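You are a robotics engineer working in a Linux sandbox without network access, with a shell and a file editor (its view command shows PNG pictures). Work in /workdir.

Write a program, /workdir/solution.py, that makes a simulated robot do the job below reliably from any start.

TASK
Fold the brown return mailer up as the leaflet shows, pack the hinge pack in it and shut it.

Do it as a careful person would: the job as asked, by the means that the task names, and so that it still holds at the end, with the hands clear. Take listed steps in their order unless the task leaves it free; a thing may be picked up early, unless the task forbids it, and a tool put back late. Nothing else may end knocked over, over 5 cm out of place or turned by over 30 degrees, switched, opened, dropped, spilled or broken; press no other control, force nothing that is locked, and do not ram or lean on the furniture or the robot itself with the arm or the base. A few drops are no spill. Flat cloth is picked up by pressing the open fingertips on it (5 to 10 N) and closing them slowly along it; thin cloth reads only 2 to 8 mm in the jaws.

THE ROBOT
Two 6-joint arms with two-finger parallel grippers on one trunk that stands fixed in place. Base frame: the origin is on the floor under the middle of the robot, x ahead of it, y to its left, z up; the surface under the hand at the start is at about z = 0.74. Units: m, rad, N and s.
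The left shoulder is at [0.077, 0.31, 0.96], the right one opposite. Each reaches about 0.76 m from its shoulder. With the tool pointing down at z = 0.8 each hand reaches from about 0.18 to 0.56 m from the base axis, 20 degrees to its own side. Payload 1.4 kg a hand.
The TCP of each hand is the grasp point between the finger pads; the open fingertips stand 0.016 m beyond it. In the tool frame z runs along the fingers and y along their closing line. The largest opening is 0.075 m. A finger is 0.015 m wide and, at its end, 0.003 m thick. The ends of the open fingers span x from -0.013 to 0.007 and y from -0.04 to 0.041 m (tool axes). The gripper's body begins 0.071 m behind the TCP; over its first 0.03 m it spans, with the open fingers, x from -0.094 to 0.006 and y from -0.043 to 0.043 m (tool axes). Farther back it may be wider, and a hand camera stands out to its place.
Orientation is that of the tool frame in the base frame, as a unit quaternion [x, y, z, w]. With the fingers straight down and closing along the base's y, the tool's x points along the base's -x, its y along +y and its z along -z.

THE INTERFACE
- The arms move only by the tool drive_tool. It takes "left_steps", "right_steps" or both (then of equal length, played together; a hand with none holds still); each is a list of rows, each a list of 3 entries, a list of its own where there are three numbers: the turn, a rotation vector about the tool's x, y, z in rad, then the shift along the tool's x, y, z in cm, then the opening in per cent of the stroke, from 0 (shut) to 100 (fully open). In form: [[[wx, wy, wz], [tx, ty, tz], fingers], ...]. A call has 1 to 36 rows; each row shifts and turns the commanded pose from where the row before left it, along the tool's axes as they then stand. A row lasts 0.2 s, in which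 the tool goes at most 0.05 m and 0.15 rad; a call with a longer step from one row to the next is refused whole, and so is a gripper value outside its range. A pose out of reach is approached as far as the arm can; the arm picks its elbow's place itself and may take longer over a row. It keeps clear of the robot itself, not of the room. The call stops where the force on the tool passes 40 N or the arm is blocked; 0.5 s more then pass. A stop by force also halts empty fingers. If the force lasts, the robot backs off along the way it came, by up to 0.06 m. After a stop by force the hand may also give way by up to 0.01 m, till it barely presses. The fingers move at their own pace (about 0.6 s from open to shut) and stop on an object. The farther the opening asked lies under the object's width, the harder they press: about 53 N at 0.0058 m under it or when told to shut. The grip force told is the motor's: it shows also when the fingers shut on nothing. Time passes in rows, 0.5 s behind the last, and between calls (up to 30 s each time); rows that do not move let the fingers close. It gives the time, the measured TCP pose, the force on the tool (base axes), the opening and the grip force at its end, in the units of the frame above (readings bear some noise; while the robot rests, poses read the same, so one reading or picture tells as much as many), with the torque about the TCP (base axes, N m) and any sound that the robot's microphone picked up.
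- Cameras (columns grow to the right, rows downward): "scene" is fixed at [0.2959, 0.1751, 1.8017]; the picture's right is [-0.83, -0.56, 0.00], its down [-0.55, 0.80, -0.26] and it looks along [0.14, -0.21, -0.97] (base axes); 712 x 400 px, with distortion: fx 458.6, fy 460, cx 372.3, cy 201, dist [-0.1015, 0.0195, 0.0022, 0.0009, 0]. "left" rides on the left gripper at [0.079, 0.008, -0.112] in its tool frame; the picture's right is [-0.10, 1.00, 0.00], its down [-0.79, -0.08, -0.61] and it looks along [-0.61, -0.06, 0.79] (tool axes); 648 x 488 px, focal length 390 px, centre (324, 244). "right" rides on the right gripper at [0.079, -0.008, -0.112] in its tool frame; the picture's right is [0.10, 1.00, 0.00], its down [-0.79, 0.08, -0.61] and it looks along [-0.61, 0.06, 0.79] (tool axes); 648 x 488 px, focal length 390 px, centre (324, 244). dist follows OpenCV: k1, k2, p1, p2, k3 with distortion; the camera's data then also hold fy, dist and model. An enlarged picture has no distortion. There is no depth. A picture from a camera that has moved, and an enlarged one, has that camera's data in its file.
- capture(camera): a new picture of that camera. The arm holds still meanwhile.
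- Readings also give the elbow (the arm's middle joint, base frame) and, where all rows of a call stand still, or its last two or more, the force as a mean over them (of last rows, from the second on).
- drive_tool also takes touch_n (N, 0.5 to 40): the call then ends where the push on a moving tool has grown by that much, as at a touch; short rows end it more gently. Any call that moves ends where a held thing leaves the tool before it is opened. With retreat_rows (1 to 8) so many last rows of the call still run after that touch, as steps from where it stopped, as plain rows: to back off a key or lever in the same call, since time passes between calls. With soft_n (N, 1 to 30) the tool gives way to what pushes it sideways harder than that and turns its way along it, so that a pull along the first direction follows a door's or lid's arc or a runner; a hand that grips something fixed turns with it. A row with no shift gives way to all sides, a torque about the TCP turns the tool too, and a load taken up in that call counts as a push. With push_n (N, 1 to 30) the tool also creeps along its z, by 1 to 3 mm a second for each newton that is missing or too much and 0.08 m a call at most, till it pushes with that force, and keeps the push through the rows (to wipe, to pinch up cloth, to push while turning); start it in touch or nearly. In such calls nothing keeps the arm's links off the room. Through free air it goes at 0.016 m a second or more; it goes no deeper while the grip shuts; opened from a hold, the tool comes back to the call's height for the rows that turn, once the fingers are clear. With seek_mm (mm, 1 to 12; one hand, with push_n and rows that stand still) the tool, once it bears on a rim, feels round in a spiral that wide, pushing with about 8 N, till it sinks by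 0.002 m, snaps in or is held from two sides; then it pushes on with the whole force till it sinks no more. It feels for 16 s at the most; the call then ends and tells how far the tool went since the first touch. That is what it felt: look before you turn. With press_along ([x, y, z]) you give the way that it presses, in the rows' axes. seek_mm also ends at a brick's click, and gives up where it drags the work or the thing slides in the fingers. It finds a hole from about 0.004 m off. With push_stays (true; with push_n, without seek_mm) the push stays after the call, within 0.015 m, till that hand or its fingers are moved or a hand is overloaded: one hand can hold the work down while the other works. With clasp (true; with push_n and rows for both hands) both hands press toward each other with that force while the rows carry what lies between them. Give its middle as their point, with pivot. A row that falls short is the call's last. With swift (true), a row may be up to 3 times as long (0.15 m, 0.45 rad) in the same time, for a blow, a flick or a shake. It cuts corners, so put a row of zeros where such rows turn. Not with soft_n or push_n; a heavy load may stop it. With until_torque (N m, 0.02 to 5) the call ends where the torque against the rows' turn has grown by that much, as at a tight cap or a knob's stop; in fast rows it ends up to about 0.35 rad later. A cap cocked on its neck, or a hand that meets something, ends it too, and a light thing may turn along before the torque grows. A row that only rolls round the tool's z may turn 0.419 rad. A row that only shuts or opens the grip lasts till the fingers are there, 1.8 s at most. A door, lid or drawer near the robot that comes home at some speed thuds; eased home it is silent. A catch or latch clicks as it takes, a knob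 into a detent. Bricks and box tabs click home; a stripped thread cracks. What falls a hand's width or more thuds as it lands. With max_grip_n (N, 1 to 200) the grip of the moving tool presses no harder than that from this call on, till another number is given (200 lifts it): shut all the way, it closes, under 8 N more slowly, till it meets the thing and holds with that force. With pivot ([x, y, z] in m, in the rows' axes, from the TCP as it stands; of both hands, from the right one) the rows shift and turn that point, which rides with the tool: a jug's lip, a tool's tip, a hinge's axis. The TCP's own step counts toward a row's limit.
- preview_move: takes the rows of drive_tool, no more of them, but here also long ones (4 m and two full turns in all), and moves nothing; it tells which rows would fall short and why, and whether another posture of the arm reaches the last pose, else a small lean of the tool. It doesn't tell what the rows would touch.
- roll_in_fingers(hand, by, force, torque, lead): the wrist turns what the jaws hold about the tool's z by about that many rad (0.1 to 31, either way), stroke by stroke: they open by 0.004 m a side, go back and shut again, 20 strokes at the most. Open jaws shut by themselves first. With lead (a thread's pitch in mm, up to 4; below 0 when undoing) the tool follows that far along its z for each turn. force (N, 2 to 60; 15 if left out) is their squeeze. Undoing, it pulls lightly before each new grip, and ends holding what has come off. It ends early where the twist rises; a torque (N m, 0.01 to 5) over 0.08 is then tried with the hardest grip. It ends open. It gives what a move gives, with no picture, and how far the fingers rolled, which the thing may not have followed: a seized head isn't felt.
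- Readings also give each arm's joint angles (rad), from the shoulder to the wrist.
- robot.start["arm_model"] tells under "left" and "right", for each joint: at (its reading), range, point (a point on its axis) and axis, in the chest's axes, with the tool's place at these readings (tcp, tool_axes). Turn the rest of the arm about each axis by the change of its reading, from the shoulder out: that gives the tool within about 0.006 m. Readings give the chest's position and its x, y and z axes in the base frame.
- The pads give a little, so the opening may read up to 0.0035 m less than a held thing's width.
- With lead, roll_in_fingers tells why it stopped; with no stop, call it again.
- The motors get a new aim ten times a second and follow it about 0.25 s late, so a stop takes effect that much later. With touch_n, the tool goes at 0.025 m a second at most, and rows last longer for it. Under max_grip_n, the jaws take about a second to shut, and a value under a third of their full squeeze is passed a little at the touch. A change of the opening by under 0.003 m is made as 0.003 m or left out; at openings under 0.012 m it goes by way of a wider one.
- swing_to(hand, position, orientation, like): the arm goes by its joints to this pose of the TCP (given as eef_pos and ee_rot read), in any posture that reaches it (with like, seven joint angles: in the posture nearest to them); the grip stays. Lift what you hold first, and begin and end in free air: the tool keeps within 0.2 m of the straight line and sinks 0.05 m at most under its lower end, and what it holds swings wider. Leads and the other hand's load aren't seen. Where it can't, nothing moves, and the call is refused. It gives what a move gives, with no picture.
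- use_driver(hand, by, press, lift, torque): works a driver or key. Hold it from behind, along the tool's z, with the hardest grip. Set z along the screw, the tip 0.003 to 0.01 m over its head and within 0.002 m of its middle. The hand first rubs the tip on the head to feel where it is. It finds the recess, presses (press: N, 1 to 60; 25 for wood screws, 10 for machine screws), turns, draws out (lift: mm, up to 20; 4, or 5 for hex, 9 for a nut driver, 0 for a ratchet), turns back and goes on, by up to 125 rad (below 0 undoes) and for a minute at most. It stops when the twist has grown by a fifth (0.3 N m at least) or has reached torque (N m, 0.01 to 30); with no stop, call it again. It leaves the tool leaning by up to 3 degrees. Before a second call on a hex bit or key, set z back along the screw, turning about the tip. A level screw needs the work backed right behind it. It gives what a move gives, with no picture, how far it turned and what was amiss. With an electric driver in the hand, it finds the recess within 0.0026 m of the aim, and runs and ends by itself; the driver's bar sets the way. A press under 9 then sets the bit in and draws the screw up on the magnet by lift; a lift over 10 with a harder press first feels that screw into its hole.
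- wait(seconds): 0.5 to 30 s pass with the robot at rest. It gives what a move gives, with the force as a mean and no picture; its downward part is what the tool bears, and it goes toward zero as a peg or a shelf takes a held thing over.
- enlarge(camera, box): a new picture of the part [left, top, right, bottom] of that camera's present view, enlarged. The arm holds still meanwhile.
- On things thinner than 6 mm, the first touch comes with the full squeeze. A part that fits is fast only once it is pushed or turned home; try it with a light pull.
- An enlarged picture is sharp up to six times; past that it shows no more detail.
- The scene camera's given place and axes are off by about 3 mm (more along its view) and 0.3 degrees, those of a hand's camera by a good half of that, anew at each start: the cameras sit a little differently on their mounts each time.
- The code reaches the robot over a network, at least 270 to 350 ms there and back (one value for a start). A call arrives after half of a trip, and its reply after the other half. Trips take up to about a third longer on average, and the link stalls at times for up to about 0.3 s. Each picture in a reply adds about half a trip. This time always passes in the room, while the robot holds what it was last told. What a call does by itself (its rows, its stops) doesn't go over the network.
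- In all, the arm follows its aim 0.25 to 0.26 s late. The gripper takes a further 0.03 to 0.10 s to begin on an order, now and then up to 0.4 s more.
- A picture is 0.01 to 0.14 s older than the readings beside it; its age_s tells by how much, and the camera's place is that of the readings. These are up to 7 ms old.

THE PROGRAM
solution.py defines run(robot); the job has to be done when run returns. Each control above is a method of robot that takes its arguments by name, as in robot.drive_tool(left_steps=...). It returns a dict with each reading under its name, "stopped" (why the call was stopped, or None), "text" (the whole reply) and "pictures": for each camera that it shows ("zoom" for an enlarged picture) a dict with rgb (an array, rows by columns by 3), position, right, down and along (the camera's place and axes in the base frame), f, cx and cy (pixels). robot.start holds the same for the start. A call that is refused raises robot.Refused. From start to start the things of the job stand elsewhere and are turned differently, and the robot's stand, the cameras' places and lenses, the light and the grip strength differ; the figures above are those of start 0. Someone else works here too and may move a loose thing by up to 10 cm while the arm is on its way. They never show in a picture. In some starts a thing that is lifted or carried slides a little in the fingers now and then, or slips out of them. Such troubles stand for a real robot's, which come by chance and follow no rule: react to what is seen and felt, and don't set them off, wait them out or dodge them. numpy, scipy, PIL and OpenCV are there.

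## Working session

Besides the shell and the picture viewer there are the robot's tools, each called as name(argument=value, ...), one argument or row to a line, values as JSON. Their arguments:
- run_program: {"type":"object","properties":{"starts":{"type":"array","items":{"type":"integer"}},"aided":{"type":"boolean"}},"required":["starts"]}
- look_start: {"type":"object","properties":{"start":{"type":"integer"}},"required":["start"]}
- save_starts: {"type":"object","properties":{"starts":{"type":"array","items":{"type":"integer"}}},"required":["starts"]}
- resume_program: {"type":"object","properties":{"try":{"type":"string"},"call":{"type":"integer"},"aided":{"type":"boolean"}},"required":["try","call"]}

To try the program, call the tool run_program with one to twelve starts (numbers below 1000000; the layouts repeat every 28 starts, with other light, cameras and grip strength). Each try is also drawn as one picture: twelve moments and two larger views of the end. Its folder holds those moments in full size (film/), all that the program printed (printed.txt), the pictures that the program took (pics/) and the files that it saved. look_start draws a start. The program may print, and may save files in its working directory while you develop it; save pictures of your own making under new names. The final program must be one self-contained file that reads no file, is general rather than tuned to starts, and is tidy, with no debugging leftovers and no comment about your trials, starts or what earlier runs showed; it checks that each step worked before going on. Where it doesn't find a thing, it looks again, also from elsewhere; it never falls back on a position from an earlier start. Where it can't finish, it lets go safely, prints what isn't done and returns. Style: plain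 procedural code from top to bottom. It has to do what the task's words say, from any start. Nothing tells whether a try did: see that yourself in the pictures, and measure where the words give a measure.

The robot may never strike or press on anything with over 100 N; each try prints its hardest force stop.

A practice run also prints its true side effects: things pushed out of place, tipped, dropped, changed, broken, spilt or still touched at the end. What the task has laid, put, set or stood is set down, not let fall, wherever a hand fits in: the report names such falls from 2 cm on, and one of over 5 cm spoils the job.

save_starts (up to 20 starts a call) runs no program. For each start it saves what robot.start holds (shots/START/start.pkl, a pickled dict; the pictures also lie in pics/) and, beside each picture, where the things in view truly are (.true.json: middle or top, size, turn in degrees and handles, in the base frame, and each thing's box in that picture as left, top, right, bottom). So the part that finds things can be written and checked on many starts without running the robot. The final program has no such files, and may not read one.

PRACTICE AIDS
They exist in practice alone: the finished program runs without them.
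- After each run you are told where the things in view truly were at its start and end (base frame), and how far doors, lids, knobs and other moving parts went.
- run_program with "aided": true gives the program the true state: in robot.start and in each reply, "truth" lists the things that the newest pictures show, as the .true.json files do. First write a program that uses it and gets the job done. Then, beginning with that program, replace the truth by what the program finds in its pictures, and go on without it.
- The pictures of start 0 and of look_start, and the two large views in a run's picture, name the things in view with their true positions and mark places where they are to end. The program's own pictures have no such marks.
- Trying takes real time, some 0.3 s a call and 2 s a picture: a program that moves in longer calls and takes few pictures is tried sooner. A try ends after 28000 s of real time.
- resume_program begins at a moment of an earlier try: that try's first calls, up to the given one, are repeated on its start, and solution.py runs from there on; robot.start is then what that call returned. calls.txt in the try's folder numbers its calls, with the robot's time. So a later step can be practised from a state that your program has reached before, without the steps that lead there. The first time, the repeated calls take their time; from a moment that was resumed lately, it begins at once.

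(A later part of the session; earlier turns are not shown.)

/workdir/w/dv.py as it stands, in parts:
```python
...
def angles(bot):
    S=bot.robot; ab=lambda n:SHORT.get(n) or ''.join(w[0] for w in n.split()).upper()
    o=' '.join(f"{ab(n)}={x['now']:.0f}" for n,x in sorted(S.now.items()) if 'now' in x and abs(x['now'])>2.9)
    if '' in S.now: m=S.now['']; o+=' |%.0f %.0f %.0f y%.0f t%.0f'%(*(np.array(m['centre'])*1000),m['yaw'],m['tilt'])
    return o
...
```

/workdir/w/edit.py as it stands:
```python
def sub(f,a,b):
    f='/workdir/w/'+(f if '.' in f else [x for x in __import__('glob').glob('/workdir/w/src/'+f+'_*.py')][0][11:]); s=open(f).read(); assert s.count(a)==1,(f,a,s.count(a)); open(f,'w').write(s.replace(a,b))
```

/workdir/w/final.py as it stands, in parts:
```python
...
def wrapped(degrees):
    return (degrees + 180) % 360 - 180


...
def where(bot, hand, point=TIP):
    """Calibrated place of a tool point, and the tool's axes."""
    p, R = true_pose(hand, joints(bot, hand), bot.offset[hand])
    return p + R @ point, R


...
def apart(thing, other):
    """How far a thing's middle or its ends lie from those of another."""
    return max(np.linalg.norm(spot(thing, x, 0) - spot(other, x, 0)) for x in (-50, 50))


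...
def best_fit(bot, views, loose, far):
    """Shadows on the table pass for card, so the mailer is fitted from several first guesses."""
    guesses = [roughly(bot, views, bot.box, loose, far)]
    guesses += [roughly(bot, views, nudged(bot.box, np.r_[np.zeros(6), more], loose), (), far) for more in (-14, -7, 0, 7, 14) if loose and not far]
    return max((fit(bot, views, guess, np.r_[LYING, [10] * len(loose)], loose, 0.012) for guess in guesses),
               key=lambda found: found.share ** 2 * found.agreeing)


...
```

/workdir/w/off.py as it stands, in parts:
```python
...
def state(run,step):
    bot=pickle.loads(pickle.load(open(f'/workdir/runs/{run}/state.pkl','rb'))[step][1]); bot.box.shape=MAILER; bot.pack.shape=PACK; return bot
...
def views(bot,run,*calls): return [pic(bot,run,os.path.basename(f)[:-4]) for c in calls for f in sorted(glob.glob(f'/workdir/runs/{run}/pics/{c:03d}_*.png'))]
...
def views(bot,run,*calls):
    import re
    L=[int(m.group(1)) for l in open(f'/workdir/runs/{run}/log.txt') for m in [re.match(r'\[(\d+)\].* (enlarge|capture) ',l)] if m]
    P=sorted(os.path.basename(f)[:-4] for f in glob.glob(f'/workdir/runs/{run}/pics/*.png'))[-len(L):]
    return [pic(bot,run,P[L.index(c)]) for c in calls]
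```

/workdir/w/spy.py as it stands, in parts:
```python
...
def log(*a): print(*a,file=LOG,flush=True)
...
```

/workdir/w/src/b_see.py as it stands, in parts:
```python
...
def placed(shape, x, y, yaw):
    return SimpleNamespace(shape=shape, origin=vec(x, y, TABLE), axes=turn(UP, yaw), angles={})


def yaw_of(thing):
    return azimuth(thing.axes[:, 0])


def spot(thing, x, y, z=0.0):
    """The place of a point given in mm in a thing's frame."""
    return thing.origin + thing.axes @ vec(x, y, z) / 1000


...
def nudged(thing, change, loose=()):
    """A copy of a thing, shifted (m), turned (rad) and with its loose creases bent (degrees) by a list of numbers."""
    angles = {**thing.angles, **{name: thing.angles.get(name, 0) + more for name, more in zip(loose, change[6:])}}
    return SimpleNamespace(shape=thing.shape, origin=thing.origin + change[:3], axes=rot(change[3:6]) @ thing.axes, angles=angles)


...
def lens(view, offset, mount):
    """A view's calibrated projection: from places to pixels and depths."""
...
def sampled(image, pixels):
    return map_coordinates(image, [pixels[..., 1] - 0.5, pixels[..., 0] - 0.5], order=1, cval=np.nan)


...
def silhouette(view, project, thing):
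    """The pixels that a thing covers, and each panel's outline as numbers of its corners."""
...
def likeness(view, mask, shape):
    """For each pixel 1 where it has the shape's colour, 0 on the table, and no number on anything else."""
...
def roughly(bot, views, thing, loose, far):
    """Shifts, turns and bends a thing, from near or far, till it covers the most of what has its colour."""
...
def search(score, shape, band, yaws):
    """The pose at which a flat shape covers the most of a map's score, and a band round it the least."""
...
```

```bash
cd /workdir; cat w/src/c_find.py | sed -n 1,136p; ls runs/080_start69/fit_* runs/080_start72/fit_* | tr '\n' ' ' | sed 's/runs.080_start..\///g'
```

```text
def apart(thing, other):
    """How far a thing's middle or its ends lie from those of another."""
    return max(np.linalg.norm(spot(thing, x, 0) - spot(other, x, 0)) for x in (-50, 50))


def lookouts(hand, target, count, height):
    """Poses above some height, as unlike each other as may be, from which a hand's camera sees a place."""
    poses = []
    for lean, toward, fin, distance in product((0, 20, 40, 55), range(0, 360, 45), range(0, 360, 30), (0.24, 0.32, 0.4)):
        R = finned(leaning(lean * heading(toward)), heading(fin))
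        p = target - R @ (CAMERA + distance * vec(-0.45, 0, 0.89))
        parts = p + np.array([TIP, CAMERA * 1.25, KNUCKLE, WRIST]) @ R.T
        clear = parts[:, 2].min() > TABLE + height and parts[:, 0].max() < 0.6 and (parts[:, 1] * SIDE[hand]).min() > -0.2
        if clear and margin(hand, parts[0], R) > 0.2:
            poses.append((inverse(hand, p, R)[0], parts[0], R))
    chosen = poses[:1]
    while 0 < len(chosen) < count:
        chosen.append(max(poses, key=lambda pose: min(np.linalg.norm(pose[0] - other[0]) for other in chosen)))
    return [pose[1:] for pose in chosen]


def hand_views(bot, hand, target, count, height):
    views = []
    for P, R in lookouts(hand, target, count, height):
        move(bot, hand, swung(bot, hand, goal(bot, hand, P, R, 0)))
        views.append(hand_view(bot, hand))
    park(bot, hand)
    return views


def discover(bot, spotter, name):
    """Searches the table for a thing, from above and then with the hands' cameras."""
    view = scene_view(bot, vec(0.5, -0.05, TABLE), 0.5)
    thing = spotter(bot, view)
    for hand in sorted(bot.parked):
        for view in hand_views(bot, hand, vec(0.52, 0.1 * SIDE[hand], TABLE), 3, 0.22) if thing is None else ():
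            thing = thing or spotter(bot, view)
    if thing is None:
        raise Trouble(f"the {name} can't be seen")
    return thing


def best_fit(bot, views, loose, far):
    """Shadows on the table pass for card, so the mailer is fitted from several first guesses."""
    guesses = [roughly(bot, views, bot.box, loose, far)]
    guesses += [roughly(bot, views, nudged(bot.box, np.r_[np.zeros(6), more], loose), (), far) for more in (-14, -7, 0, 7, 14) if loose and not far]
    return max((fit(bot, views, guess, np.r_[LYING, [10] * len(loose)], loose, 0.012) for guess in guesses),
               key=lambda found: found.share ** 2 * found.agreeing)


def look(bot, *loose, views=()):
    """Measures the mailer's pose and some of its creases, with the free hands' cameras too if the view from above won't do."""
    views = [*views, scene_view(bot, spot(bot.box, 0, 40, 40), 0.3)]
    for hand in sorted(bot.parked) + [None]:
        for far in (False, True):
            found = best_fit(bot, views, loose, far)
            if found.share > (0.7 if len(views) == 1 else 0.62) and found.doubt[:2].max() < 0.002:
                bot.box = found.thing
                return bot.box
        views += hand_views(bot, hand, spot(bot.box, 0, 0, 30), 1, 0.24) if hand else []
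    raise Trouble("the mailer doesn't look as it should")


def adjust(bot, rounds):
    """Solves for the arms' offsets and the cameras' mounts that best explain all views of the lying blank."""
    def unpack(x):
        return dict(zip(SIDE, x[:24].reshape(2, 12))), dict(zip((*SIDE, "scene"), x[24:42].reshape(3, 6)))

    def residuals(x):
        offset, mount = unpack(x)
        return 0.3 * np.concatenate([misfit(lens(view, offset, mount), points, edges)
                                     for (blank, sights), change in zip(rounds, x[42:].reshape(-1, 6))
                                     for points in [np.concatenate(list(corners(nudged(blank, change)).values()))]
                                     for view, edges in sights])

    spread = np.r_[np.repeat([0.03, 0.03, 0.005, 0.012] * 2 + [0.002, 0.0035] * 2 + [0.004, 0.005], 3), np.tile(LYING, len(rounds))]
    x = np.zeros(len(spread))
    for scale in (10, 1):
        x = solve(residuals, x, spread, scale)[0]
    bot.offset, bot.mount = unpack(x)
    return nudged(rounds[-1][0], x[-6:])


def calibrate(bot, count, height):
    """Learns how the arms and the cameras stand off their readings, from pictures of the blank."""
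    blank = look(bot)
    views = [view for hand in SIDE for view in hand_views(bot, hand, spot(blank, 0, 40), count, height)]
    if apart(look(bot), blank) > 0.002:
        raise Trouble("the blank has been moved")
    views.append(scene_view(bot, spot(blank, 0, 40, 40), 0.3))
    for reach in (0.04, 0.02, 0.01):
        fits = [fit(bot, [view], bot.box, FLOATING, reach=reach) for view in views]
        sights = [(view, found.edges[0]) for view, found in zip(views, fits) if found.share > 0.7 and found.agreeing > 40]
        if any(sum(view.camera == hand for view, _ in sights) < 2 for hand in SIDE):
            raise Trouble("the hands' cameras don't make out the blank")
        bot.box = adjust(bot, bot.rounds + [(blank, sights)])
    bot.rounds.append((blank, sights))


def survey(bot):
    """Finds the table's front, right and left rim, and what stands at its back."""
    red, yellow = top_view(bot, scene_view(bot, vec(0.5, -0.05, TABLE), 0.6), 0)
    wood, card, grey = is_wood(red, yellow), is_card(red, yellow), yellow <= -0.13
    top = 1.0 * wood - (np.isfinite(red) & ~wood & ~card & ~grey)
    beside = top[np.abs(MAP_X - 0.55) < 0.25].sum(0) < 5
    right, left = MAP_Y[beside & (MAP_Y < -0.4)].max(initial=-0.6), MAP_Y[beside & (MAP_Y > 0.15)].min(initial=0.45)
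    before = top[:, (MAP_Y > right + 0.02) & (MAP_Y < left - 0.02)].sum(1) < 0
    bot.rim = MAP_X[before & (MAP_X < 0.35)].max(initial=0.15), right, left
    places = MAP_X[:, None] + 1j * MAP_Y
    taken = grey & (places.real > 0.63) & (inland(bot, places) > 0.02) & (off_pack(bot.pack, places) > 0.035)
    bot.room = cv2.distanceTransform(1 - cv2.morphologyEx(np.uint8(taken), cv2.MORPH_OPEN, np.ones((4, 4))), cv2.DIST_L2, 5) * CELL


def planar(point):
    """Places on the table are x + iy."""
    return point[..., 0] + 1j * point[..., 1]


def spatial(place, height):
    return vec(place.real, place.imag, TABLE + height)


def inland(bot, places):
    front, right, left = bot.rim
    return np.minimum(places.real - front, np.minimum(places.imag - right, left - places.imag))


def room_at(bot, places):
    return map_coordinates(bot.room, [(places.real - MAP_X[0]) / CELL, (places.imag - MAP_Y[0]) / CELL], order=0, mode="nearest")


def off_pack(pack, places):
    local = (places - planar(pack.origin)) / planar(pack.axes[:, 0])
    return np.hypot(np.maximum(np.abs(local.real) - 0.05, 0), np.maximum(np.abs(local.imag) - 0.026, 0))
fit_124.jpg fit_128.jpg fit_129.jpg fit_149.jpg fit_162.jpg fit_186.jpg fit_195.jpg fit_206.jpg fit_210.jpg fit_292.jpg fit_300.jpg fit_308.jpg fit_316.jpg fit_34.jpg fit_5.jpg fit_66.jpg fit_74.jpg fit_82.jpg fit_90.jpg fit_91.jpg fit_104.jpg fit_112.jpg fit_120.jpg fit_128.jpg fit_136.jpg fit_144.jpg fit_152.jpg fit_160.jpg fit_168.jpg fit_176.jpg fit_184.jpg fit_192.jpg fit_200.jpg fit_208.jpg fit_216.jpg fit_224.jpg fit_235.jpg fit_243.jpg fit_251.jpg fit_259.jpg fit_267.jpg fit_275.jpg fit_283.jpg fit_291.jpg fit_299.jpg fit_300.jpg fit_333.jpg fit_337.jpg fit_338.jpg fit_358.jpg fit_369.jpg fit_37.jpg fit_392.jpg fit_392f.jpg fit_396.jpg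 fit_396f.jpg fit_401.jpg fit_409.jpg fit_409f.jpg fit_413.jpg fit_413f.jpg fit_418.jpg fit_426.jpg fit_435.jpg fit_444.jpg fit_449.jpg fit_5.jpg fit_529.jpg fit_538.jpg fit_544.jpg fit_625.jpg fit_632.jpg fit_640.jpg fit_649.jpg fit_654.jpg fit_691.jpg fit_692.jpg fit_700.jpg fit_710.jpg fit_72.jpg fit_720.jpg fit_80.jpg fit_88.jpg fit_96.jpg 
```

```bash
cd /workdir; python3 -c "
import cv2,numpy as np
a=[cv2.imread(f) for f in ('runs/080_start69/fit_292.jpg','runs/080_start72/fit_692.jpg')]
cv2.imwrite('w/a.jpg',np.hstack(a))"
```

```text
(no output)
```

View /workdir/w/a.jpg

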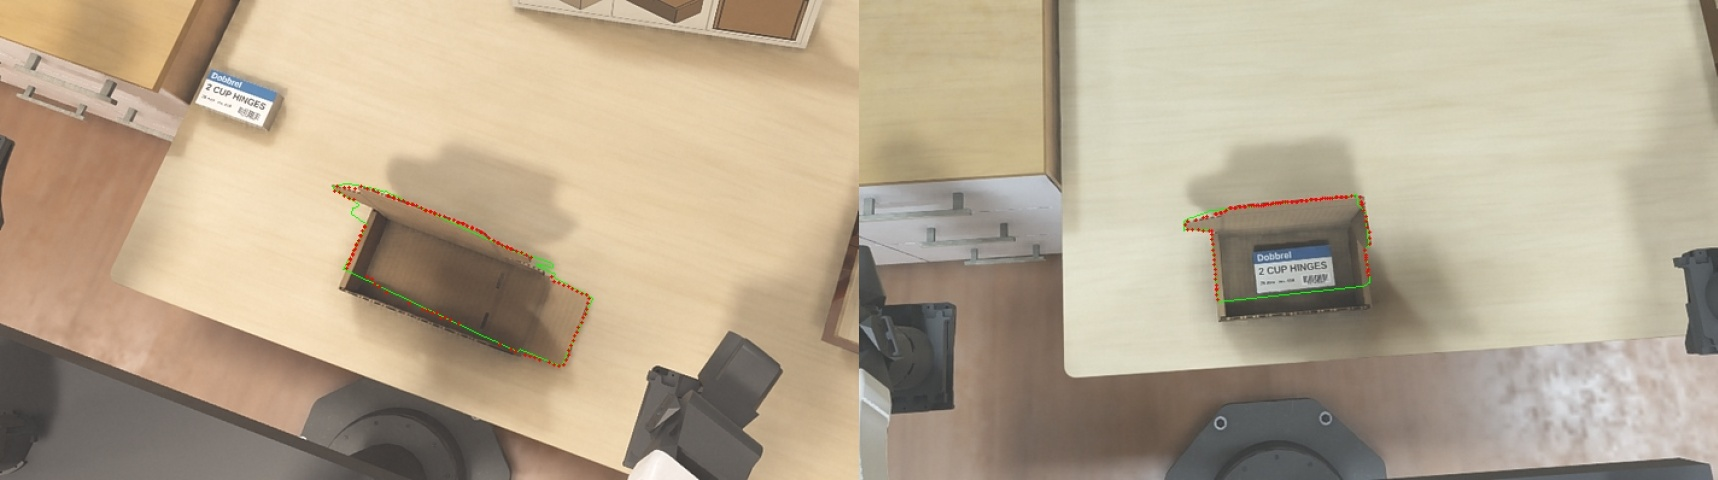

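```bash
cd /workdir/w; cat off.py; cat > t1.py <<'E'
from off import *
import sys
for run,step,call in (('080_start69',4,292),('080_start72',7,692)):
    bot=state(run,step); v=views(bot,run,call); loose=('lid',)
    print(run,np.round(bot.box.origin*1000),round(yaw_of(bot.box)),{k:round(a) for k,a in bot.box.angles.items() if k in('lid','back','front')})
    G=[bot.box,roughly(bot,v,bot.box,loose,False)]+[roughly(bot,v,nudged(bot.box,np.r_[np.zeros(6),m],loose),(),False) for m in(-14,-7,0,7,14)]
    for g in G:
        r=fit(bot,v,g,np.r_[LYING,10],loose,0.012); t=r.thing
        print(np.round(g.origin[:2]*1000),round(yaw_of(g)),round(g.angles.get('lid',0)),'->',np.round(t.origin[:2]*1000),round(yaw_of(t)),round(t.angles['lid']),'sh%.2f'%r.share,r.agreeing,np.round(r.doubt[:2]*1000,1))
    pr=lens(v[0],bot.offset,bot.mount); m=silhouette(v[0],pr,bot.box)[0]; L=likeness(v[0],m,MAILER)
    im=np.uint8(np.clip(np.nan_to_num(L),0,1.2)*200)[...,None].repeat(3,2); im[np.isnan(L)]=(255,0,0)
    cv2.drawContours(im,cv2.findContours(m,cv2.RETR_LIST,cv2.CHAIN_APPROX_NONE)[0],-1,(0,255,0))
    ys,xs=np.nonzero(m); globals().setdefault('O',[]).append(cv2.resize(im[max(0,ys.min()-60):ys.max()+50,max(0,xs.min()-50):xs.max()+50],(520,400)))
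cv2.imwrite('a.jpg',np.hstack(O))
E
python3 t1.py
```

```text
import os,sys; sys.path.insert(0,'/workdir/w'); os.chdir('/tmp')
from spy import *; import json,glob
from PIL import Image
def state(run,step):
    bot=pickle.loads(pickle.load(open(f'/workdir/runs/{run}/state.pkl','rb'))[step][1]); bot.box.shape=MAILER; bot.pack.shape=PACK; return bot
def pic(bot,run,name):
    f=f'/workdir/runs/{run}/pics/{name}'; c=json.load(open(f+'.json')); c['rgb']=np.array(Image.open(f+'.png').convert('RGB')); h=name.split('_')[1]
    if h in SIDE:
        s=SIDE[h]; ref=json.load(open(f'/workdir/start0/pics/000_{h}.json')); A=lambda c:np.stack([c['right'],c['down'],c['along']],1)
        q0={'left':[-0.001,1.0,0.008,0.002],'right':[0,1,.002,.001]}[h]; p0={'left':[0.2722,0.4488,0.9879],'right':[0.2916,-0.1626,0.9923]}[h]; R0=Rotation.from_quat(q0).as_matrix()
        R=A(c)@(R0.T@A(ref)).T; p=np.array(c['position'])-R@R0.T@(np.array(ref['position'])-p0)
        bot.reply={h+'_eef_pos':p,h+'_ee_rot':Rotation.from_matrix(R).as_quat()}
    return F.view_of(bot,h if h in SIDE else 'scene',c)
def views(bot,run,*calls): return [pic(bot,run,os.path.basename(f)[:-4]) for c in calls for f in sorted(glob.glob(f'/workdir/runs/{run}/pics/{c:03d}_*.png'))]
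def lmap(bot,v,r,i=0):
    pr=lens(v,bot.offset,bot.mount); m=silhouette(v,pr,r.thing)[0]; L=F.likeness(v,m,r.thing.shape)
    im=np.repeat(np.uint8(np.clip(np.nan_to_num(L)*140+45,0,255))[...,None],3,2); im[np.isnan(L)]=(120,0,0)
    cv2.drawContours(im,cv2.findContours(m,cv2.RETR_LIST,cv2.CHAIN_APPROX_NONE)[0],-1,(0,255,0))
    for p in r.edges[i].pixels: cv2.circle(im,tuple(int(x) for x in p),1,(0,0,255),-1)
    return cv2.resize(im,None,fx=420/im.shape[0],fy=420/im.shape[0],interpolation=cv2.INTER_AREA)
def save(ims): cv2.imwrite('/workdir/w/a.jpg',np.hstack(ims))
def views(bot,run,*calls):
    import re
    L=[int(m.group(1)) for l in open(f'/workdir/runs/{run}/log.txt') for m in [re.match(r'\[(\d+)\].* (enlarge|capture) ',l)] if m]
    P=sorted(os.path.basename(f)[:-4] for f in glob.glob(f'/workdir/runs/{run}/pics/*.png'))[-len(L):]
    return [pic(bot,run,P[L.index(c)]) for c in calls]
080_start69 [408. -60. 740.] -91 {'front': 90, 'back': 90}
[408. -60.] -91 0 -> [401. -65.] -91 -2 sh0.86 119 [0.8 0.6]
[396. -68.] -93 -4 -> [401. -65.] -91 -2 sh0.87 119 [0.8 0.6]
[376. -68.] -98 -14 -> [401. -65.] -91 -2 sh0.87 117 [0.8 0.6]
[388. -68.] -94 -7 -> [401. -65.] -91 -2 sh0.87 117 [0.8 0.6]
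[404. -64.] -91 0 -> [401. -65.] -91 -2 sh0.86 120 [0.8 0.6]
[412. -68.] -96 7 -> [418. -67.] -96 19 sh0.85 141 [0.6 0.8]
[412. -68.] -98 14 -> [418. -67.] -96 19 sh0.85 141 [0.6 0.8]
080_start72 [418.   3. 740.] -90 {'front': 90, 'back': 90, 'lid': 0}
[418.   3.] -90 0 -> [417.   4.] -89 -1 sh0.82 98 [1.  0.7]
[418.   3.] -90 0 -> [417.   4.] -89 -1 sh0.82 98 [1.  0.7]
[386.  -1.] -97 -14 -> [417.   4.] -89 -1 sh0.83 99 [1.  0.7]
[402.   3.] -93 -7 -> [417.   4.] -89 -1 sh0.81 96 [1.1 0.7]
[418.   3.] -90 0 -> [417.   4.] -89 -1 sh0.82 98 [1.  0.7]
[438.   3.] -86 7 -> [418.   4.] -89 0 sh0.81 98 [1.1 0.6]
[446.   3.] -85 14 -> [446.   3.] -88 22 sh0.89 103 [0.6 0.8]
```

View /workdir/w/a.jpg

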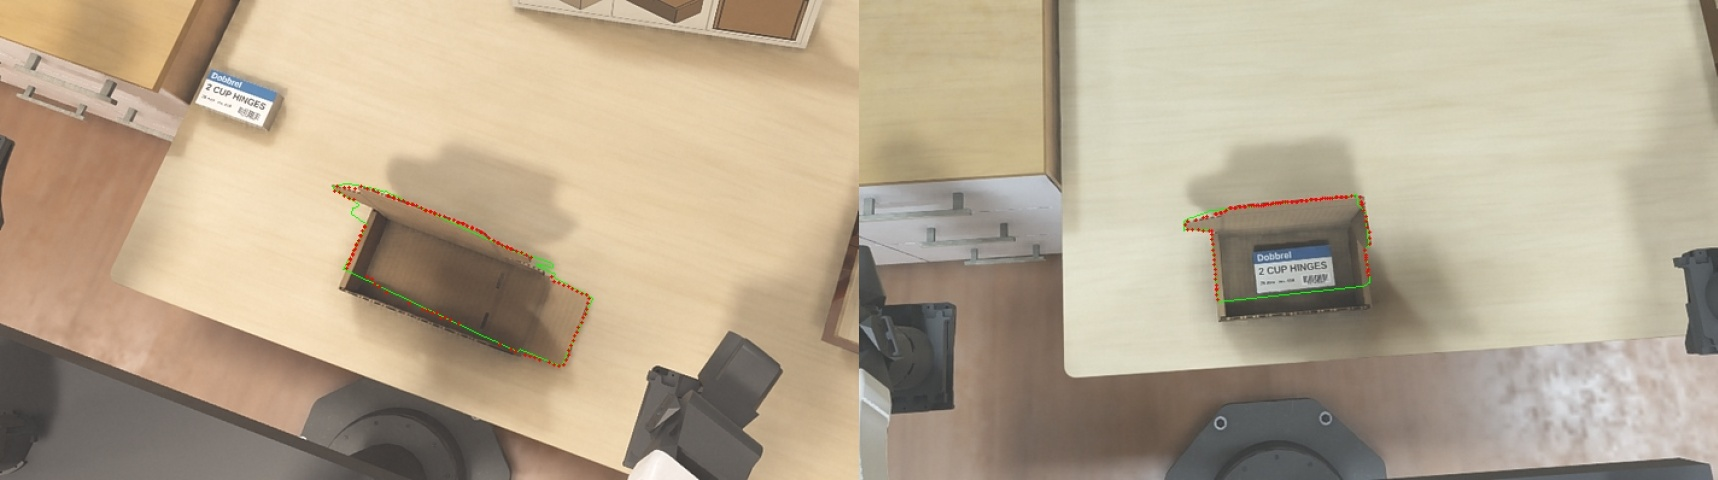

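View /tmp/a.jpg

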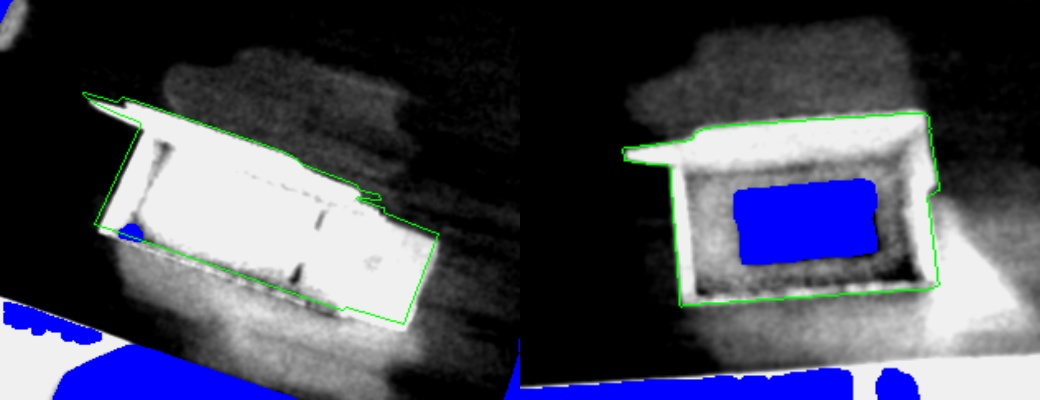

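```bash
cd /workdir/w; cat > looks.py <<'E'
from off import *
import re,copy
def cases(pattern='0[78]*'):
    out=[]
    for d in sorted(glob.glob('/workdir/runs/'+pattern)):
        run=os.path.basename(d)
        if not os.path.exists(d+'/state.pkl'): continue
        L=open(d+'/log.txt').read().split('\n')
        for i,l in enumerate(L):
            m=re.match(r'== STEP (\d) .* (\d+)$',l)
            if m and int(m.group(1))>=3 and i+3<len(L) and ' enlarge ' in L[i+1]:
                s=[x for x in L[i+2:i+4] if 'SEEN' in x]
                k=s and re.search(r'at (\S+) (\S+) y(\S+) err (\S+) (\S+) y(\S+) sh\S+ n\d+ (.*)//',s[0])
                if k:
                    a=np.array(k.groups()[:6],float); loose=tuple(x.strip() for x in re.findall(r'([a-z ]+)=',k.group(7)))
                    try: bot=state(run,int(m.group(1))); v=views(bot,run,int(m.group(2))+1)
                    except Exception as e: continue
                    out.append((run,m.group(1),bot,v,loose,a[:3]-a[3:]))
    return out
def check(C,show=3.5):
    E=[]
    for run,step,bot,v,loose,true in C:
        r=F.best_fit(bot,v,loose,False); e=np.r_[r.thing.origin[:2]*1000,yaw_of(r.thing)]-true; e[2]=wrapped(e[2]); E.append([*e,r.share,r.agreeing])
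        if np.abs(e[:2]).max()>show or r.share<0.7: print(' ',run,step,np.round(e,1),'sh%.2f'%r.share,r.agreeing,[round(r.thing.angles[n]) for n in loose])
    E=np.array(E); print(len(E),'median abs',np.round(np.median(np.abs(E),0),2),'rms',np.round(np.sqrt((E**2).mean(0)),2)[:3],'min share %.2f'%E[:,3].min())
if __name__=='__main__':
    C=cases(); check(C)
E
time python3 looks.py
```

```text
  075_start1 6 [16.1  0.   0.6] sh0.96 120 [12]
  076_start4 6 [28.5 -0.1  2.1] sh0.94 130 [17]
  076_start4 7 [22.8 -0.5  3.1] sh0.96 126 [11]
  076_start4 8 [27.8 -1.7  0.1] sh0.88 140 [9]
  080_start69 4 [18.6 -0.6 -4.3] sh0.85 141 [19]
  080_start72 7 [28.   1.4  1.9] sh0.89 103 [22]
57 median abs [  0.96   0.52   0.44   0.99 150.  ] rms [7.93 0.76 0.94] min share 0.82
real	1m40.876s
user	1m35.755s
sys	0m4.248s
```

```bash
cd /workdir/w; cat src/f_lid.py
```

```text
# ---------------------------------------------------------------- packing

def pack_is_in(bot):
    """Whether the left hand's camera, from over the box, shows white where the pack's top should be."""
    box = bring_to(bot, SIDE_STAND, "lid")
    ey = box.axes[:, 1]
    move(bot, "left", swung(bot, "left", goal(bot, "left", spot(box, 0, -60, 190), finned(leaning(-10 * ey), ey), STROKE)))
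    view = hand_view(bot, "left")
    park(bot, "left")
    top = np.array([spot(box, x, y, 29) for x in range(-35, 36, 5) for y in range(-15, 16, 5)])
    return np.nanmedian(sampled(view.yellow, lens(view, bot.offset, bot.mount)(top)[0])) < np.percentile(view.yellow, 70) - 0.12


def stow_pack(bot):
    if pack_is_in(bot):
        return
    set_pack_aside(bot)
    box = bring_to(bot, SIDE_STAND, "lid")
    hand, P, R = take_pack(bot, bed(box))
    if apart(look(bot, "lid"), box) > 0.006:
        raise Trouble("the box has been moved")
    front = -box.axes[:, 1]
    R = turn(np.cross(UP, front), 4) @ R
    out = outward(box, "left")
    move(bot, hand, [shifted(bot, hand, 0.065 * UP)])
    move(bot, hand, swung(bot, hand, goal(bot, hand, P + 0.11 * UP + 0.22 * out - 0.05 * front, R)) + [goal(bot, hand, P + shift, R) for shift in (
        0.1 * UP + 0.04 * front + 0.19 * out, 0.085 * UP + 0.04 * front + 0.1 * out, 0.08 * UP + 0.03 * front, 0.07 * UP)], step=0.025)
    lay_pack(bot, hand, P, R, 0.07)
    move(bot, hand, [shifted(bot, hand, 0.03 * UP + 0.04 * front)], step=0.02)
    park(bot, hand)
    if not pack_is_in(bot):
        raise Trouble("the hinge pack isn't seen in the box")


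# ---------------------------------------------------------------- the wings, the flap and the lid

LID_STAND = placed(MAILER, 0.423, 0, -150)
# Angles of the lid and of the flap, lean of the fingers and their opening in mm.
TUCK_PATH = ((-4, 68, 20, 48), (8, 76, 17, 48), (20, 82, 16, 48), (28, 90, 18, 46), (38, 104, 28, 40), (48, 112, 42, 36),
             (57, 114, 50, 33), (66, 111, 52, 33))
PRESS_PATH = ((68, 52, 30), (72, 48, 30), (74, 36, 33), (77, 24, 38), (84, 18, 41), (93, 15, 41), (94, 15, 41))


def lid_way(box, angle):
    """The direction along the lid when it has come forward by an angle."""
    return UP * cos(angle) - box.axes[:, 1] * sin(angle)


def flap_grip(box, hand, aside, flap=0.0):
    """Fingertips' place and tool axes that pinch the flap on the upright lid, and the crease's place beside them."""
    out, Q = outward(box, hand), turn(box.axes[:, 0], flap)
    hinge = spot(box, 0, 55, 159) + aside * out
    return hinge + 0.024 * Q @ UP, Q @ finned(leaning(52 * out), -out), hinge


def take_flap(bot, box, hand, aside):
    P, R, _ = flap_grip(box, hand, aside)
    pinch(bot, hand, P, R, 0.05, -0.08 * R[:, 2])


def wing_pose(box, hand, angle):
    """The shut fingers against the wing's outer face, and the force that bends it."""
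    out, ey = outward(box, hand), box.axes[:, 1]
    along, way = out * cos(angle) - ey * sin(angle), -out * sin(angle) - ey * cos(angle)
    lean = 52 * out + np.interp(angle, (0, 90, 165), (0, -15, -40)) * ey
    P = spot(box, 0, 55.5, 120) + 0.082 * out + 0.033 * along - 0.006 * way
    return P, finned(leaning(lean), -out), 0, way * crease_moment(0.085, angle) / 0.033


def fold_wing(bot, hand):
    box = bring_to(bot, SIDE_STAND, "lid")
    holder, out, wing = OTHER[hand], outward(box, hand), hand + " wing"
    take_flap(bot, box, holder, 0.03)
    P, R, _ = flap_grip(box, holder, 0.03)
    move(bot, holder, [goal(bot, holder, P, R, force=-10 * UP)], step=0.01)
    P, R = wing_pose(box, hand, 0)[:2]
    come_to(bot, hand, P + 0.018 * box.axes[:, 1], R, 0, 0.07 * out)
    held = (*bot.aim[holder], None)
    trace(bot, {hand: [wing_pose(box, hand, angle) for angle in (*range(0, 150, 10), 150, 150)]}, steady=holder)
    wait(bot, 6)
    drive(bot, {holder: [held], hand: [goal(bot, hand, *wing_pose(box, hand, angle)[:2]) for angle in (135, 115, 95, 70)]}, step=0.015)
    move(bot, hand, [shifted(bot, hand, 0.06 * out + 0.02 * UP)])
    check_card(bot, holder)
    box.angles[wing] = 55
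    park(bot, hand)
    let_go(bot, holder)
    if look(bot, "lid", wing, views=hand_views(bot, hand, spot(box, 0, 40, 120) + 0.08 * out, 1, 0.24)).angles[wing] < 68:
        raise Trouble("the wing doesn't stay bent")


def crease_flap(bot):
    """Twists the flap over while the box rocks back on its rear edge, which adds to what the wrist can turn.

    Then it bows the lid forward by the flap, so that the lid's crease gives when it is shut.
    """
    box = bring_to(bot, LID_STAND, "lid")
    (ex, ey, _), edge = box.axes.T, spot(box, 0, 55.5)

    def twisted(flap, tilt, load):
        P, R, hinge = flap_grip(box, "right", 0.008, flap)
        Q, moment = turn(-ex, tilt), crease_moment(0.156, flap)
        force = -6 * UP + ey * (moment + 0.1 - 6 * 0.159 * sin(tilt)) / (0.159 * cos(tilt))
        return goal(bot, "right", edge + Q @ (hinge - edge), Q @ R, None, force * load, ex * moment * load, TIP + R.T @ (hinge - P))

    def bowed(lid, flap, down):
        P, R, _ = flap_grip(box, "right", 0.008, flap)
        root, Q = spot(box, 0, 55, 54.5), turn(ex, lid)
        return goal(bot, "right", root + Q @ (P - root), Q @ R, None, -UP * down)

    take_flap(bot, box, "right", 0.008)
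    move(bot, "right", [twisted(*angles, 1) for angles in ((15, 0), (35, 3), (55, 8), (78, 16), (96, 25), (110, 33), (118, 40))],
         step=0.012, swing=0.1)
    wait(bot, 4)
    move(bot, "right", [twisted(*angles, 0.3) for angles in ((100, 30), (82, 18), (68, 6), (62, 0))], step=0.012, swing=0.1)
    check_card(bot, "right")
    move(bot, "right", [bowed(*state) for state in ((0, 60, 8), (12, 58, 8), (24, 50, 8), (36, 41, 7), (46, 33, 6))], step=0.01, swing=0.1)
    wait(bot, 4)
    move(bot, "right", [bowed(*state) for state in ((34, 44, 2), (22, 55, 0))], step=0.01, swing=0.1)
    check_card(bot, "right")
    box.angles.update(lid=20, flap=55)
    let_go(bot, "right", 0.05 * lid_way(box, 75))


def lid_axes(box, lean):
    return finned(-lid_way(box, lean) - 0.3 * box.axes[:, 0], -box.axes[:, 0])


def tuck_pose(box, lid, flap, lean, opening):
    """The front fingertip on the flap's face, the rear finger over its crease."""
    tip = spot(box, 0, 54.5, 54.5) + 0.1044 * lid_way(box, lid) + 0.036 * lid_way(box, lid + flap) - 0.003 * lid_way(box, lid + flap + 90)
    return tip + lid_way(box, lean - 90) * (opening / 2000 + 0.0015), lid_axes(box, lean), opening / 1000


def press_pose(box, lid, lean, opening):
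    """The rear fingertip on the lid, near its front edge."""
    tip = spot(box, 0, 57.5, 54.5) + 0.088 * lid_way(box, lid) - 0.002 * lid_way(box, lid + 90)
    return tip - lid_way(box, lean - 90) * opening / 2000, lid_axes(box, lean), opening / 1000


def shut_lid(bot):
    """With the right hand as a stop behind the box, the left tucks the flap in behind the front wall and presses the lid home."""
    box = look(bot, "lid", "flap")
    ex, ey, _ = box.axes.T
    stop, Q = spot(box, 0, 58, 44), finned(leaning(48 * ey + 22 * ex), -ex)
    states = [state for state in between(TUCK_PATH, 4) if state[0] >= min(box.angles["lid"] - 2, 57)]
    states = [(states[0][0], flap, *states[0][2:]) for flap in np.arange(35, states[0][1], 9)] + states
    path = [tuck_pose(box, *state) for state in states] + [press_pose(box, *state) for state in between(PRESS_PATH, 2)]
    come_to(bot, "right", stop + 0.004 * ey, Q, 0, 0.06 * ey + 0.04 * UP)
    come_to(bot, "left", *path[0], 0.025 * UP - 0.02 * ey)
    trace(bot, {"left": path, "right": [(stop, Q, 0)] * len(path)})
    move(bot, "left", [slack(bot, "left"), slack(bot, "left", 0.03 * UP)], step=0.008)
    drive(bot, {"left": [shifted(bot, "left", 0.06 * UP)],
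                "right": [slack(bot, "right"), slack(bot, "right", 0.03 * ey), slack(bot, "right", 0.05 * ey + 0.05 * UP)]})
    park(bot, *SIDE)
    box.angles.update(lid=55, flap=90)
    if look(bot, "lid", "flap", views=hand_views(bot, "right", spot(box, 0, 0, 70), 2, 0.24)).angles["lid"] < 74:
        raise Trouble("the lid doesn't stay shut")
```

```bash
cd /workdir/w; cat > t2.py <<'E'
from looks import *
C=[c for c in cases('0[78][560]*') if (c[0],c[1]) in (('075_start1','6'),('076_start4','6'),('080_start69','4'),('080_start72','7'))]
O=[];P=[]
for run,step,bot,v,loose,true in C:
    t=placed(MAILER,*true[:2]/1000,true[2]); t.angles=bot.box.angles
    pr=lens(v[0],bot.offset,bot.mount); m=silhouette(v[0],pr,t)[0]; ys,xs=np.nonzero(m); sl=np.s_[max(0,ys.min()-40):ys.max()+50,max(0,xs.min()-40):xs.max()+40]
    lum=np.log(cv2.GaussianBlur(v[0].rgb.astype(np.float32),(0,0),1)+4)[...,1]; L=likeness(v[0],m,MAILER)
    l0=np.percentile(lum[sl],80); O.append(cv2.resize(np.uint8(np.clip((l0-lum)/1.6,0,1)*255)[sl],(380,290))); P.append(cv2.resize(np.uint8(np.nan_to_num(L).clip(0,1.5)*170)[sl],(380,290)))
    for x in (-40,50):
        a=pr(np.array([spot(t,x,y,53) for y in np.arange(-46,-70,-2)]))[0]
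        print(run,x,'lum',np.int32((l0-sampled(lum,a))*100),'L',np.int32(np.nan_to_num(sampled(L,a))*100))
cv2.imwrite('/workdir/w/a.jpg',np.vstack([np.hstack(O),np.hstack(P)]))
E
python3 t2.py
```

```text
075_start1 -40 lum [116 119 116  98  75  59  36  19  16  15  14  14] L [ 9 10 24 46 66 71 42 15 11 12 14 14]
075_start1 50 lum [125 126 125 114  90  66  49  37  33  31  29  27] L [ 0  0  0  0  0 65 58 48 40 31 28 31]
076_start4 -40 lum [113 114 101  80  70  41  35  34  31  29  27  25] L [ 0  0  0 53 72 48 41 45 44 39 37 35]
076_start4 50 lum [119 121 118  96  84  74  68  67  66  64  62  60] L [ 0  0  0  0  0 40 30 29 34 41 47 48]
080_start69 -40 lum [113 114  99  76  67  50  37  34  31  28  26  25] L [ 65  65  73  78 100  84  70  75  78  74  69  68]
080_start69 50 lum [115 117 109  92  80  70  65  62  60  57  56  55] L [ 44  50  80 101 102  84  79  84  90  90  93  97]
080_start72 -40 lum [112 115 117 106  90  84  66  53  50  49  47  45] L [58 51 42 46 62 87 76 53 44 48 55 59]
080_start72 50 lum [121 122 118  99  83  83  76  69  68  68  66  66] L [ 13  24  52  84 101  99  75  55  46  47  59  71]
```

View /workdir/w/a.jpg

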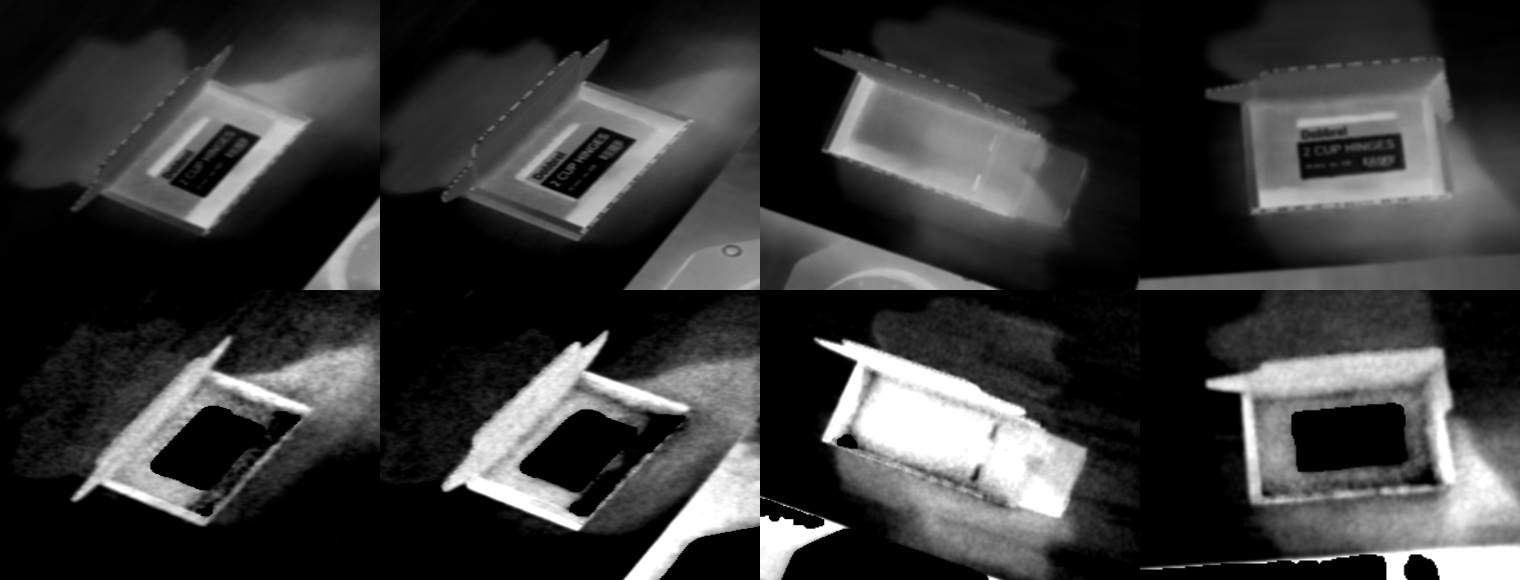

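```bash
cd /workdir/w; python3 - <<'E'
from edit import sub
sub('b','''yellow=logs[..., 0] - logs[..., 2], burnt=logs[..., 0] > np.log(255),
                           f=picture["f"], centre''','''yellow=logs[..., 0] - logs[..., 2], light=logs[..., 1],
                           burnt=logs[..., 0] > np.log(255), f=picture["f"], centre''')
sub('b','''    return np.where(cv2.dilate(np.uint8(foreign), np.ones((5, 5))), np.nan, np.clip((view.red - red) / 0.056, -0.3, 1.5))''',
'''    gloom = np.maximum(0, np.percentile(view.light[around], 80) - view.light - 0.7)
    return np.where(cv2.dilate(np.uint8(foreign), np.ones((5, 5))), np.nan, np.clip((view.red - red) / 0.056 + 2 * gloom, -0.3, 1.5))''')
sub('b','''    """For each pixel 1 where it has the shape's colour, 0''','''    """For each pixel 1 where it has the shape's colour or the gloom of the box's inside, 0''')
E
./mk; cat > t3.py <<'E'
from looks import *
from multiprocessing import Pool
C=cases()
def one(i):
    run,step,bot,v,loose,true=C[i]; out=[]
    G=[roughly(bot,v,bot.box,loose,False)]+[roughly(bot,v,nudged(bot.box,np.r_[np.zeros(6),m],loose),(),False) for m in(-14,-7,0,7,14)]
    for g in G:
        r=fit(bot,v,g,np.r_[LYING,[10]*len(loose)],loose,0.012); e=np.r_[r.thing.origin[:2]*1000,yaw_of(r.thing)]-true; e[2]=wrapped(e[2])
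        out.append((*e,r.share,r.agreeing,apart(r.thing,bot.box)*1000,r.thing.angles[loose[0]]-bot.box.angles.get(loose[0],0)))
    return np.array(out)
R=Pool(2).map(one,range(len(C))); E=[]
for c,o in zip(C,R):
    sc=o[:,3]**2*o[:,4]; good=np.abs(o[:,:2]).max(1)<4.5
    if not good.any(): print(c[0],c[1],'NONE',np.round(o,1)); continue
    g=o[good][sc[good].argmax()]; E.append(g)
    if (~good).any():
        b=o[~good][sc[~good].argmax()]; ratio=sc[~good].max()/sc[good].max()
        if ratio>0.6: print(c[0],c[1],'ratio %.2f'%ratio,'good',np.round(g[3:],2),'bad',np.round(b[[0,3,4,5,6]],2))
E=np.array(E); print(np.round(E.mean(0),2),np.round(np.sqrt((E**2).mean(0)),2),E[:,3].min(),np.abs(E[:,5:]).max(0))
E
time OMP_NUM_THREADS=1 python3 t3.py
```

```text
075_start1 4 ratio 1.25 good [  0.99 126.     5.55  -1.31] bad [  7.68   0.99 156.     5.78   9.59]
075_start1 6 ratio 0.83 good [  1.   116.     1.3   -1.27] bad [ 15.91   0.94 109.    18.69  13.36]
075_start1 7 ratio 0.97 good [  1.  103.    0.7  -0.5] bad [  8.61   0.94 113.    10.89   7.26]
075_start1 8 ratio 0.83 good [ 1.06 99.    1.48 -0.51] bad [ 11.65   0.88 117.    13.42   4.93]
076_start4 6 ratio 0.80 good [  0.99 128.     0.64  -1.47] bad [ 28.35   0.89 126.    28.46  17.85]
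076_start4 7 ratio 1.10 good [  0.96 108.     1.82  -0.71] bad [ 23.16   0.95 122.    23.13  10.42]
076_start4 8 ratio 0.76 good [  0.98 117.     0.95  -0.49] bad [ 27.66   0.84 122.    25.16   9.46]
080_start72 5 ratio 0.62 good [  0.96 135.     9.51   0.99] bad [ 29.13   0.84 109.    34.63  25.05]
080_start72 7 ratio 0.76 good [  0.97 124.     0.97  -0.56] bad [ 28.01   0.92 104.    29.84  21.92]
[-1.6000e-01  4.2000e-01  6.0000e-02  1.0100e+00  1.5082e+02  6.2000e+00
 -3.4200e+00] [  1.17   0.8    0.48   1.01 152.58   8.46   6.26] 0.9051186017478153 [25.46545855 15.09571931]
real	0m58.490s
user	1m37.367s
sys	0m4.430s
```

```bash
cd /workdir/w; python3 - <<'E'
from edit import sub
sub('c','''    guesses = [roughly(bot, views, bot.box, loose, far)]
    guesses += [roughly(bot, views, nudged(bot.box, np.r_[np.zeros(6), more], loose), (), far) for more in (-14, -7, 0, 7, 14) if loose and not far]
    return max((fit(bot, views, guess, np.r_[LYING, [10] * len(loose)], loose, 0.012) for guess in guesses),
               key=lambda found: found.share ** 2 * found.agreeing)
''','''    bent = [name for name in loose if abs(bot.box.angles.get(name, 0)) > 8]

    def worth(found):
        surprise = (apart(found.thing, bot.box) / 0.02) ** 2 + sum((found.thing.angles[name] / 3) ** 2 for name in loose if name not in bent)
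        return found.share ** 2 * found.agreeing / (1 + surprise) ** 0.35

    guesses = [roughly(bot, views, bot.box, loose, far)]
    if not far:
        guesses += [roughly(bot, views, nudged(bot.box, np.r_[np.zeros(6), [more] * len(bent)], bent), (), far)
                    for more in ((-14, -7, 0, 7, 14) if bent else (0,))] + [bot.box]
    return max((fit(bot, views, guess, np.r_[LYING, [10] * len(loose)], loose, 0.012) for guess in guesses), key=worth)
''')
E
./mk; OMP_NUM_THREADS=1 python3 looks.py; cd ..; for r in 079_start38 080_start64; do n=$(grep -E '^\[[0-9]+\] overbend_back' runs/$r/log.txt | head -1 | sed -E 's/\[([0-9]+).*/\1/'); w/S $r $((n-6)) $((n+2)) 's/ P[0-9].*//'; done
```

```text
57 median abs [  0.72   0.54   0.31   1.   148.  ] rms [1.15 0.8  0.48] min share 0.91
[159] crease_back l(71 -19 117) f(1 0 -4) c3 g2 r(22 81 -0) f(-2 -2 -22) c19 g0 B=53 F=16 |377 -43 785 y164 t54
[160] withdraw l(70 -19 116) f(1 0 -3) c2 g2 r(23 123 99) f(1 1 2) c4 g0 B=52 F=16 |377 -43 785 y164 t53
[161] park l(71 -19 116) f(3 -0 -4) c2 g2 r(-18 385 181) f(-6 1 2) c6 g0 B=52 F=16 |377 -44 785 y164 t53
[163] crease_back l(72 -72 18) f(-7 -5 -4) c8 g2 B=46 F=26 |378 -33 743 y163 t1
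  SEEN at 372 -34 y163 err 0.5 0.1 y0.7 sh0.94 n176 back=46 front=29 // B=46 F=26 
[165] overbend_back l(70 -70 18) f(3 4 -7) c8 g3 B=46 F=40 |375 -42 y163
[166] come_to l(70 -70 18) f(3 4 -7) c8 g3 r(-4 104 25) f(-1 -1 0) c6 g0 B=48 F=39 |375 -42 742 y163
[167] trace l(70 -70 18) f(3 4 -7) c8 g3 r(-6 103 24) f(-4 1 -0) c2 g0 B=49 F=39 |375 -42 y163
[169] trace l(69 -81 19) f(2 2 -7) c8 g3 r(3 36 36) f(-4 -5 0) c7 g0 B=117 F=38 |359 -34 y160
[170] trace l(69 -81 19) f(2 2 -7) c8 g3 r(2 33 34) f(-5 -7 -1) c7 g0 B=122 F=38 |359 -34 y160
[171] trace l(69 -81 19) f(2 2 -7) c8 g3 r(2 28 31) f(-3 -6 -2) c5 g0 B=130 F=38 |359 -34 y160
[172] trace l(69 -81 19) f(2 2 -7) c8 g3 r(2 25 28) f(-5 -8 -4) c8 g0 B=136 F=38 |359 -34 y160
[173] trace l(69 -81 19) f(2 2 -7) c7 g3 r(2 24 28) f(-6 -9 -5) c9 g0 B=136 F=38 |359 -34 y160
[174] trace l(69 -81 19) f(2 2 -7) c8 g3 r(2 24 28) f(-3 -7 -6) c6 g0 B=138 F=38 LBE=-3 RBE=-3 |359 -34 y160
[175] overbend_back l(69 -81 19) f(2 2 -7) c7 g3 r(2 23 27) f(-2 -6 -6) c5 g0 B=138 F=38 LBE=-5 RBE=-5 |359 -34 y160
[176] overbend_back l(69 -81 19) f(2 2 -7) c8 g3 r(-1 68 39) f(1 -1 -2) c4 g0 B=81 F=38 |359 -34 y160
[177] withdraw l(69 -81 19) f(2 2 -7) c8 g3 r(-18 115 68) f(1 1 1) c1 g0 B=81 F=38 |359 -34 y160
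```

```bash
cd /workdir; w/S 079_start38 176 187 's/ P[0-9].*//; s/ l\([^)]*\) f\([^)]*\) c[0-9]+ g[0-9]+//'; w/S 080_start64 158 163  's/ P[0-9].*//';  w/S 080_start63 183 192 's/ P[0-9].*//; s/ l\([^)]*\) f\([^)]*\) c[0-9]+ g[0-9]+//'
```

```text
[176] trace r(1 39 40) f(-3 -4 -1) c6 g0 B=124 F=39 |375 -42 y163
[177] trace r(1 35 37) f(-4 -4 -2) c7 g0 B=130 F=39 |375 -42 y163
[178] trace r(1 32 34) f(-2 -4 -3) c7 g0 B=134 F=39 |375 -42 y163
[179] trace r(1 30 33) f(-4 -7 -6) c8 g0 B=137 F=39 |375 -42 y163
[180] trace r(1 28 31) f(-5 -10 -9) c16 g0 B=140 F=39 LBE=-5 RBE=-5 |375 -42 y163
[181] trace r(1 27 29) f(-2 -8 -11) c14 g0 B=142 F=39 LBE=-10 RBE=-10 |375 -42 y163
[182] trace r(1 25 28) f(1 -7 -13) c11 g0 B=144 F=39 LBE=-15 RBE=-15 |375 -42 y163
[183] overbend_back r(1 24 26) f(-0 -7 -12) c12 g0 B=147 F=39 LBE=-25 RBE=-25 |375 -42 y163
[184] overbend_back r(-1 67 38) f(2 0 -1) c3 g0 F=39 LBE=-11 RBE=-11 |375 -42 y163
[185] withdraw r(-11 116 68) f(-2 1 1) c1 g0 B=87 F=39 LBE=-11 RBE=-11 |375 -42 y163
[186] park r(-26 372 179) f(1 2 0) c4 g0 B=87 F=39 LBE=-11 RBE=-11 |375 -42 y163
[158] come_to l(69 -81 19) f(2 2 -7) c8 g3 r(-8 103 22) f(7 -2 4) c4 g0 B=45 F=38 |359 -34 y160
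[159] trace l(69 -81 19) f(2 2 -7) c7 g3 r(-6 103 25) f(7 -3 4) c2 g0 B=46 F=38 |359 -34 y160
[160] trace l(69 -81 19) f(2 2 -7) c8 g3 r(-1 80 33) f(4 -1 3) c7 g0 B=57 F=38 |359 -34 y160
[161] trace l(69 -81 19) f(2 2 -7) c8 g3 r(-0 77 32) f(4 -1 3) c6 g0 B=61 F=38 |359 -34 y160
[162] trace l(69 -81 19) f(2 2 -7) c8 g3 r(1 72 34) f(5 -0 3) c1 g0 B=65 F=38 |359 -34 y160
[163] trace l(69 -81 19) f(2 2 -7) c6 g3 r(0 70 35) f(2 -2 3) c3 g0 B=67 F=38 |359 -34 y160
[183] trace r(0 34 39) f(-6 -6 -1) c9 g0 B=121 F=39 |385 -25 y169
[184] trace r(0 29 36) f(-5 -5 -2) c10 g0 B=128 F=39 |385 -25 y169
[185] trace r(0 25 33) f(-4 -5 -3) c4 g0 B=135 F=39 |385 -25 y169
[186] trace r(0 24 31) f(-1 -5 -6) c12 g0 B=137 F=39 |385 -25 y169
[187] trace r(0 23 30) f(0 -4 -7) c10 g0 B=139 F=39 LBE=-5 RBE=-5 |385 -25 y169
[188] trace r(-0 22 29) f(2 -3 -9) c9 g0 B=140 F=39 LBE=-8 RBE=-8 |385 -25 y169
[189] overbend_back r(-0 22 29) f(1 -3 -9) c8 g0 B=141 F=39 LBE=-11 RBE=-11 |385 -24 y169
[190] overbend_back r(-1 67 39) f(-4 1 -3) c5 g0 B=83 F=39 |385 -25 y169
[191] withdraw r(-11 117 65) f(1 1 2) c3 g0 B=83 F=39 |385 -25 y169
[192] park r(32 387 179) f(-2 2 1) c1 g0 B=83 F=39 |385 -25 y169
```

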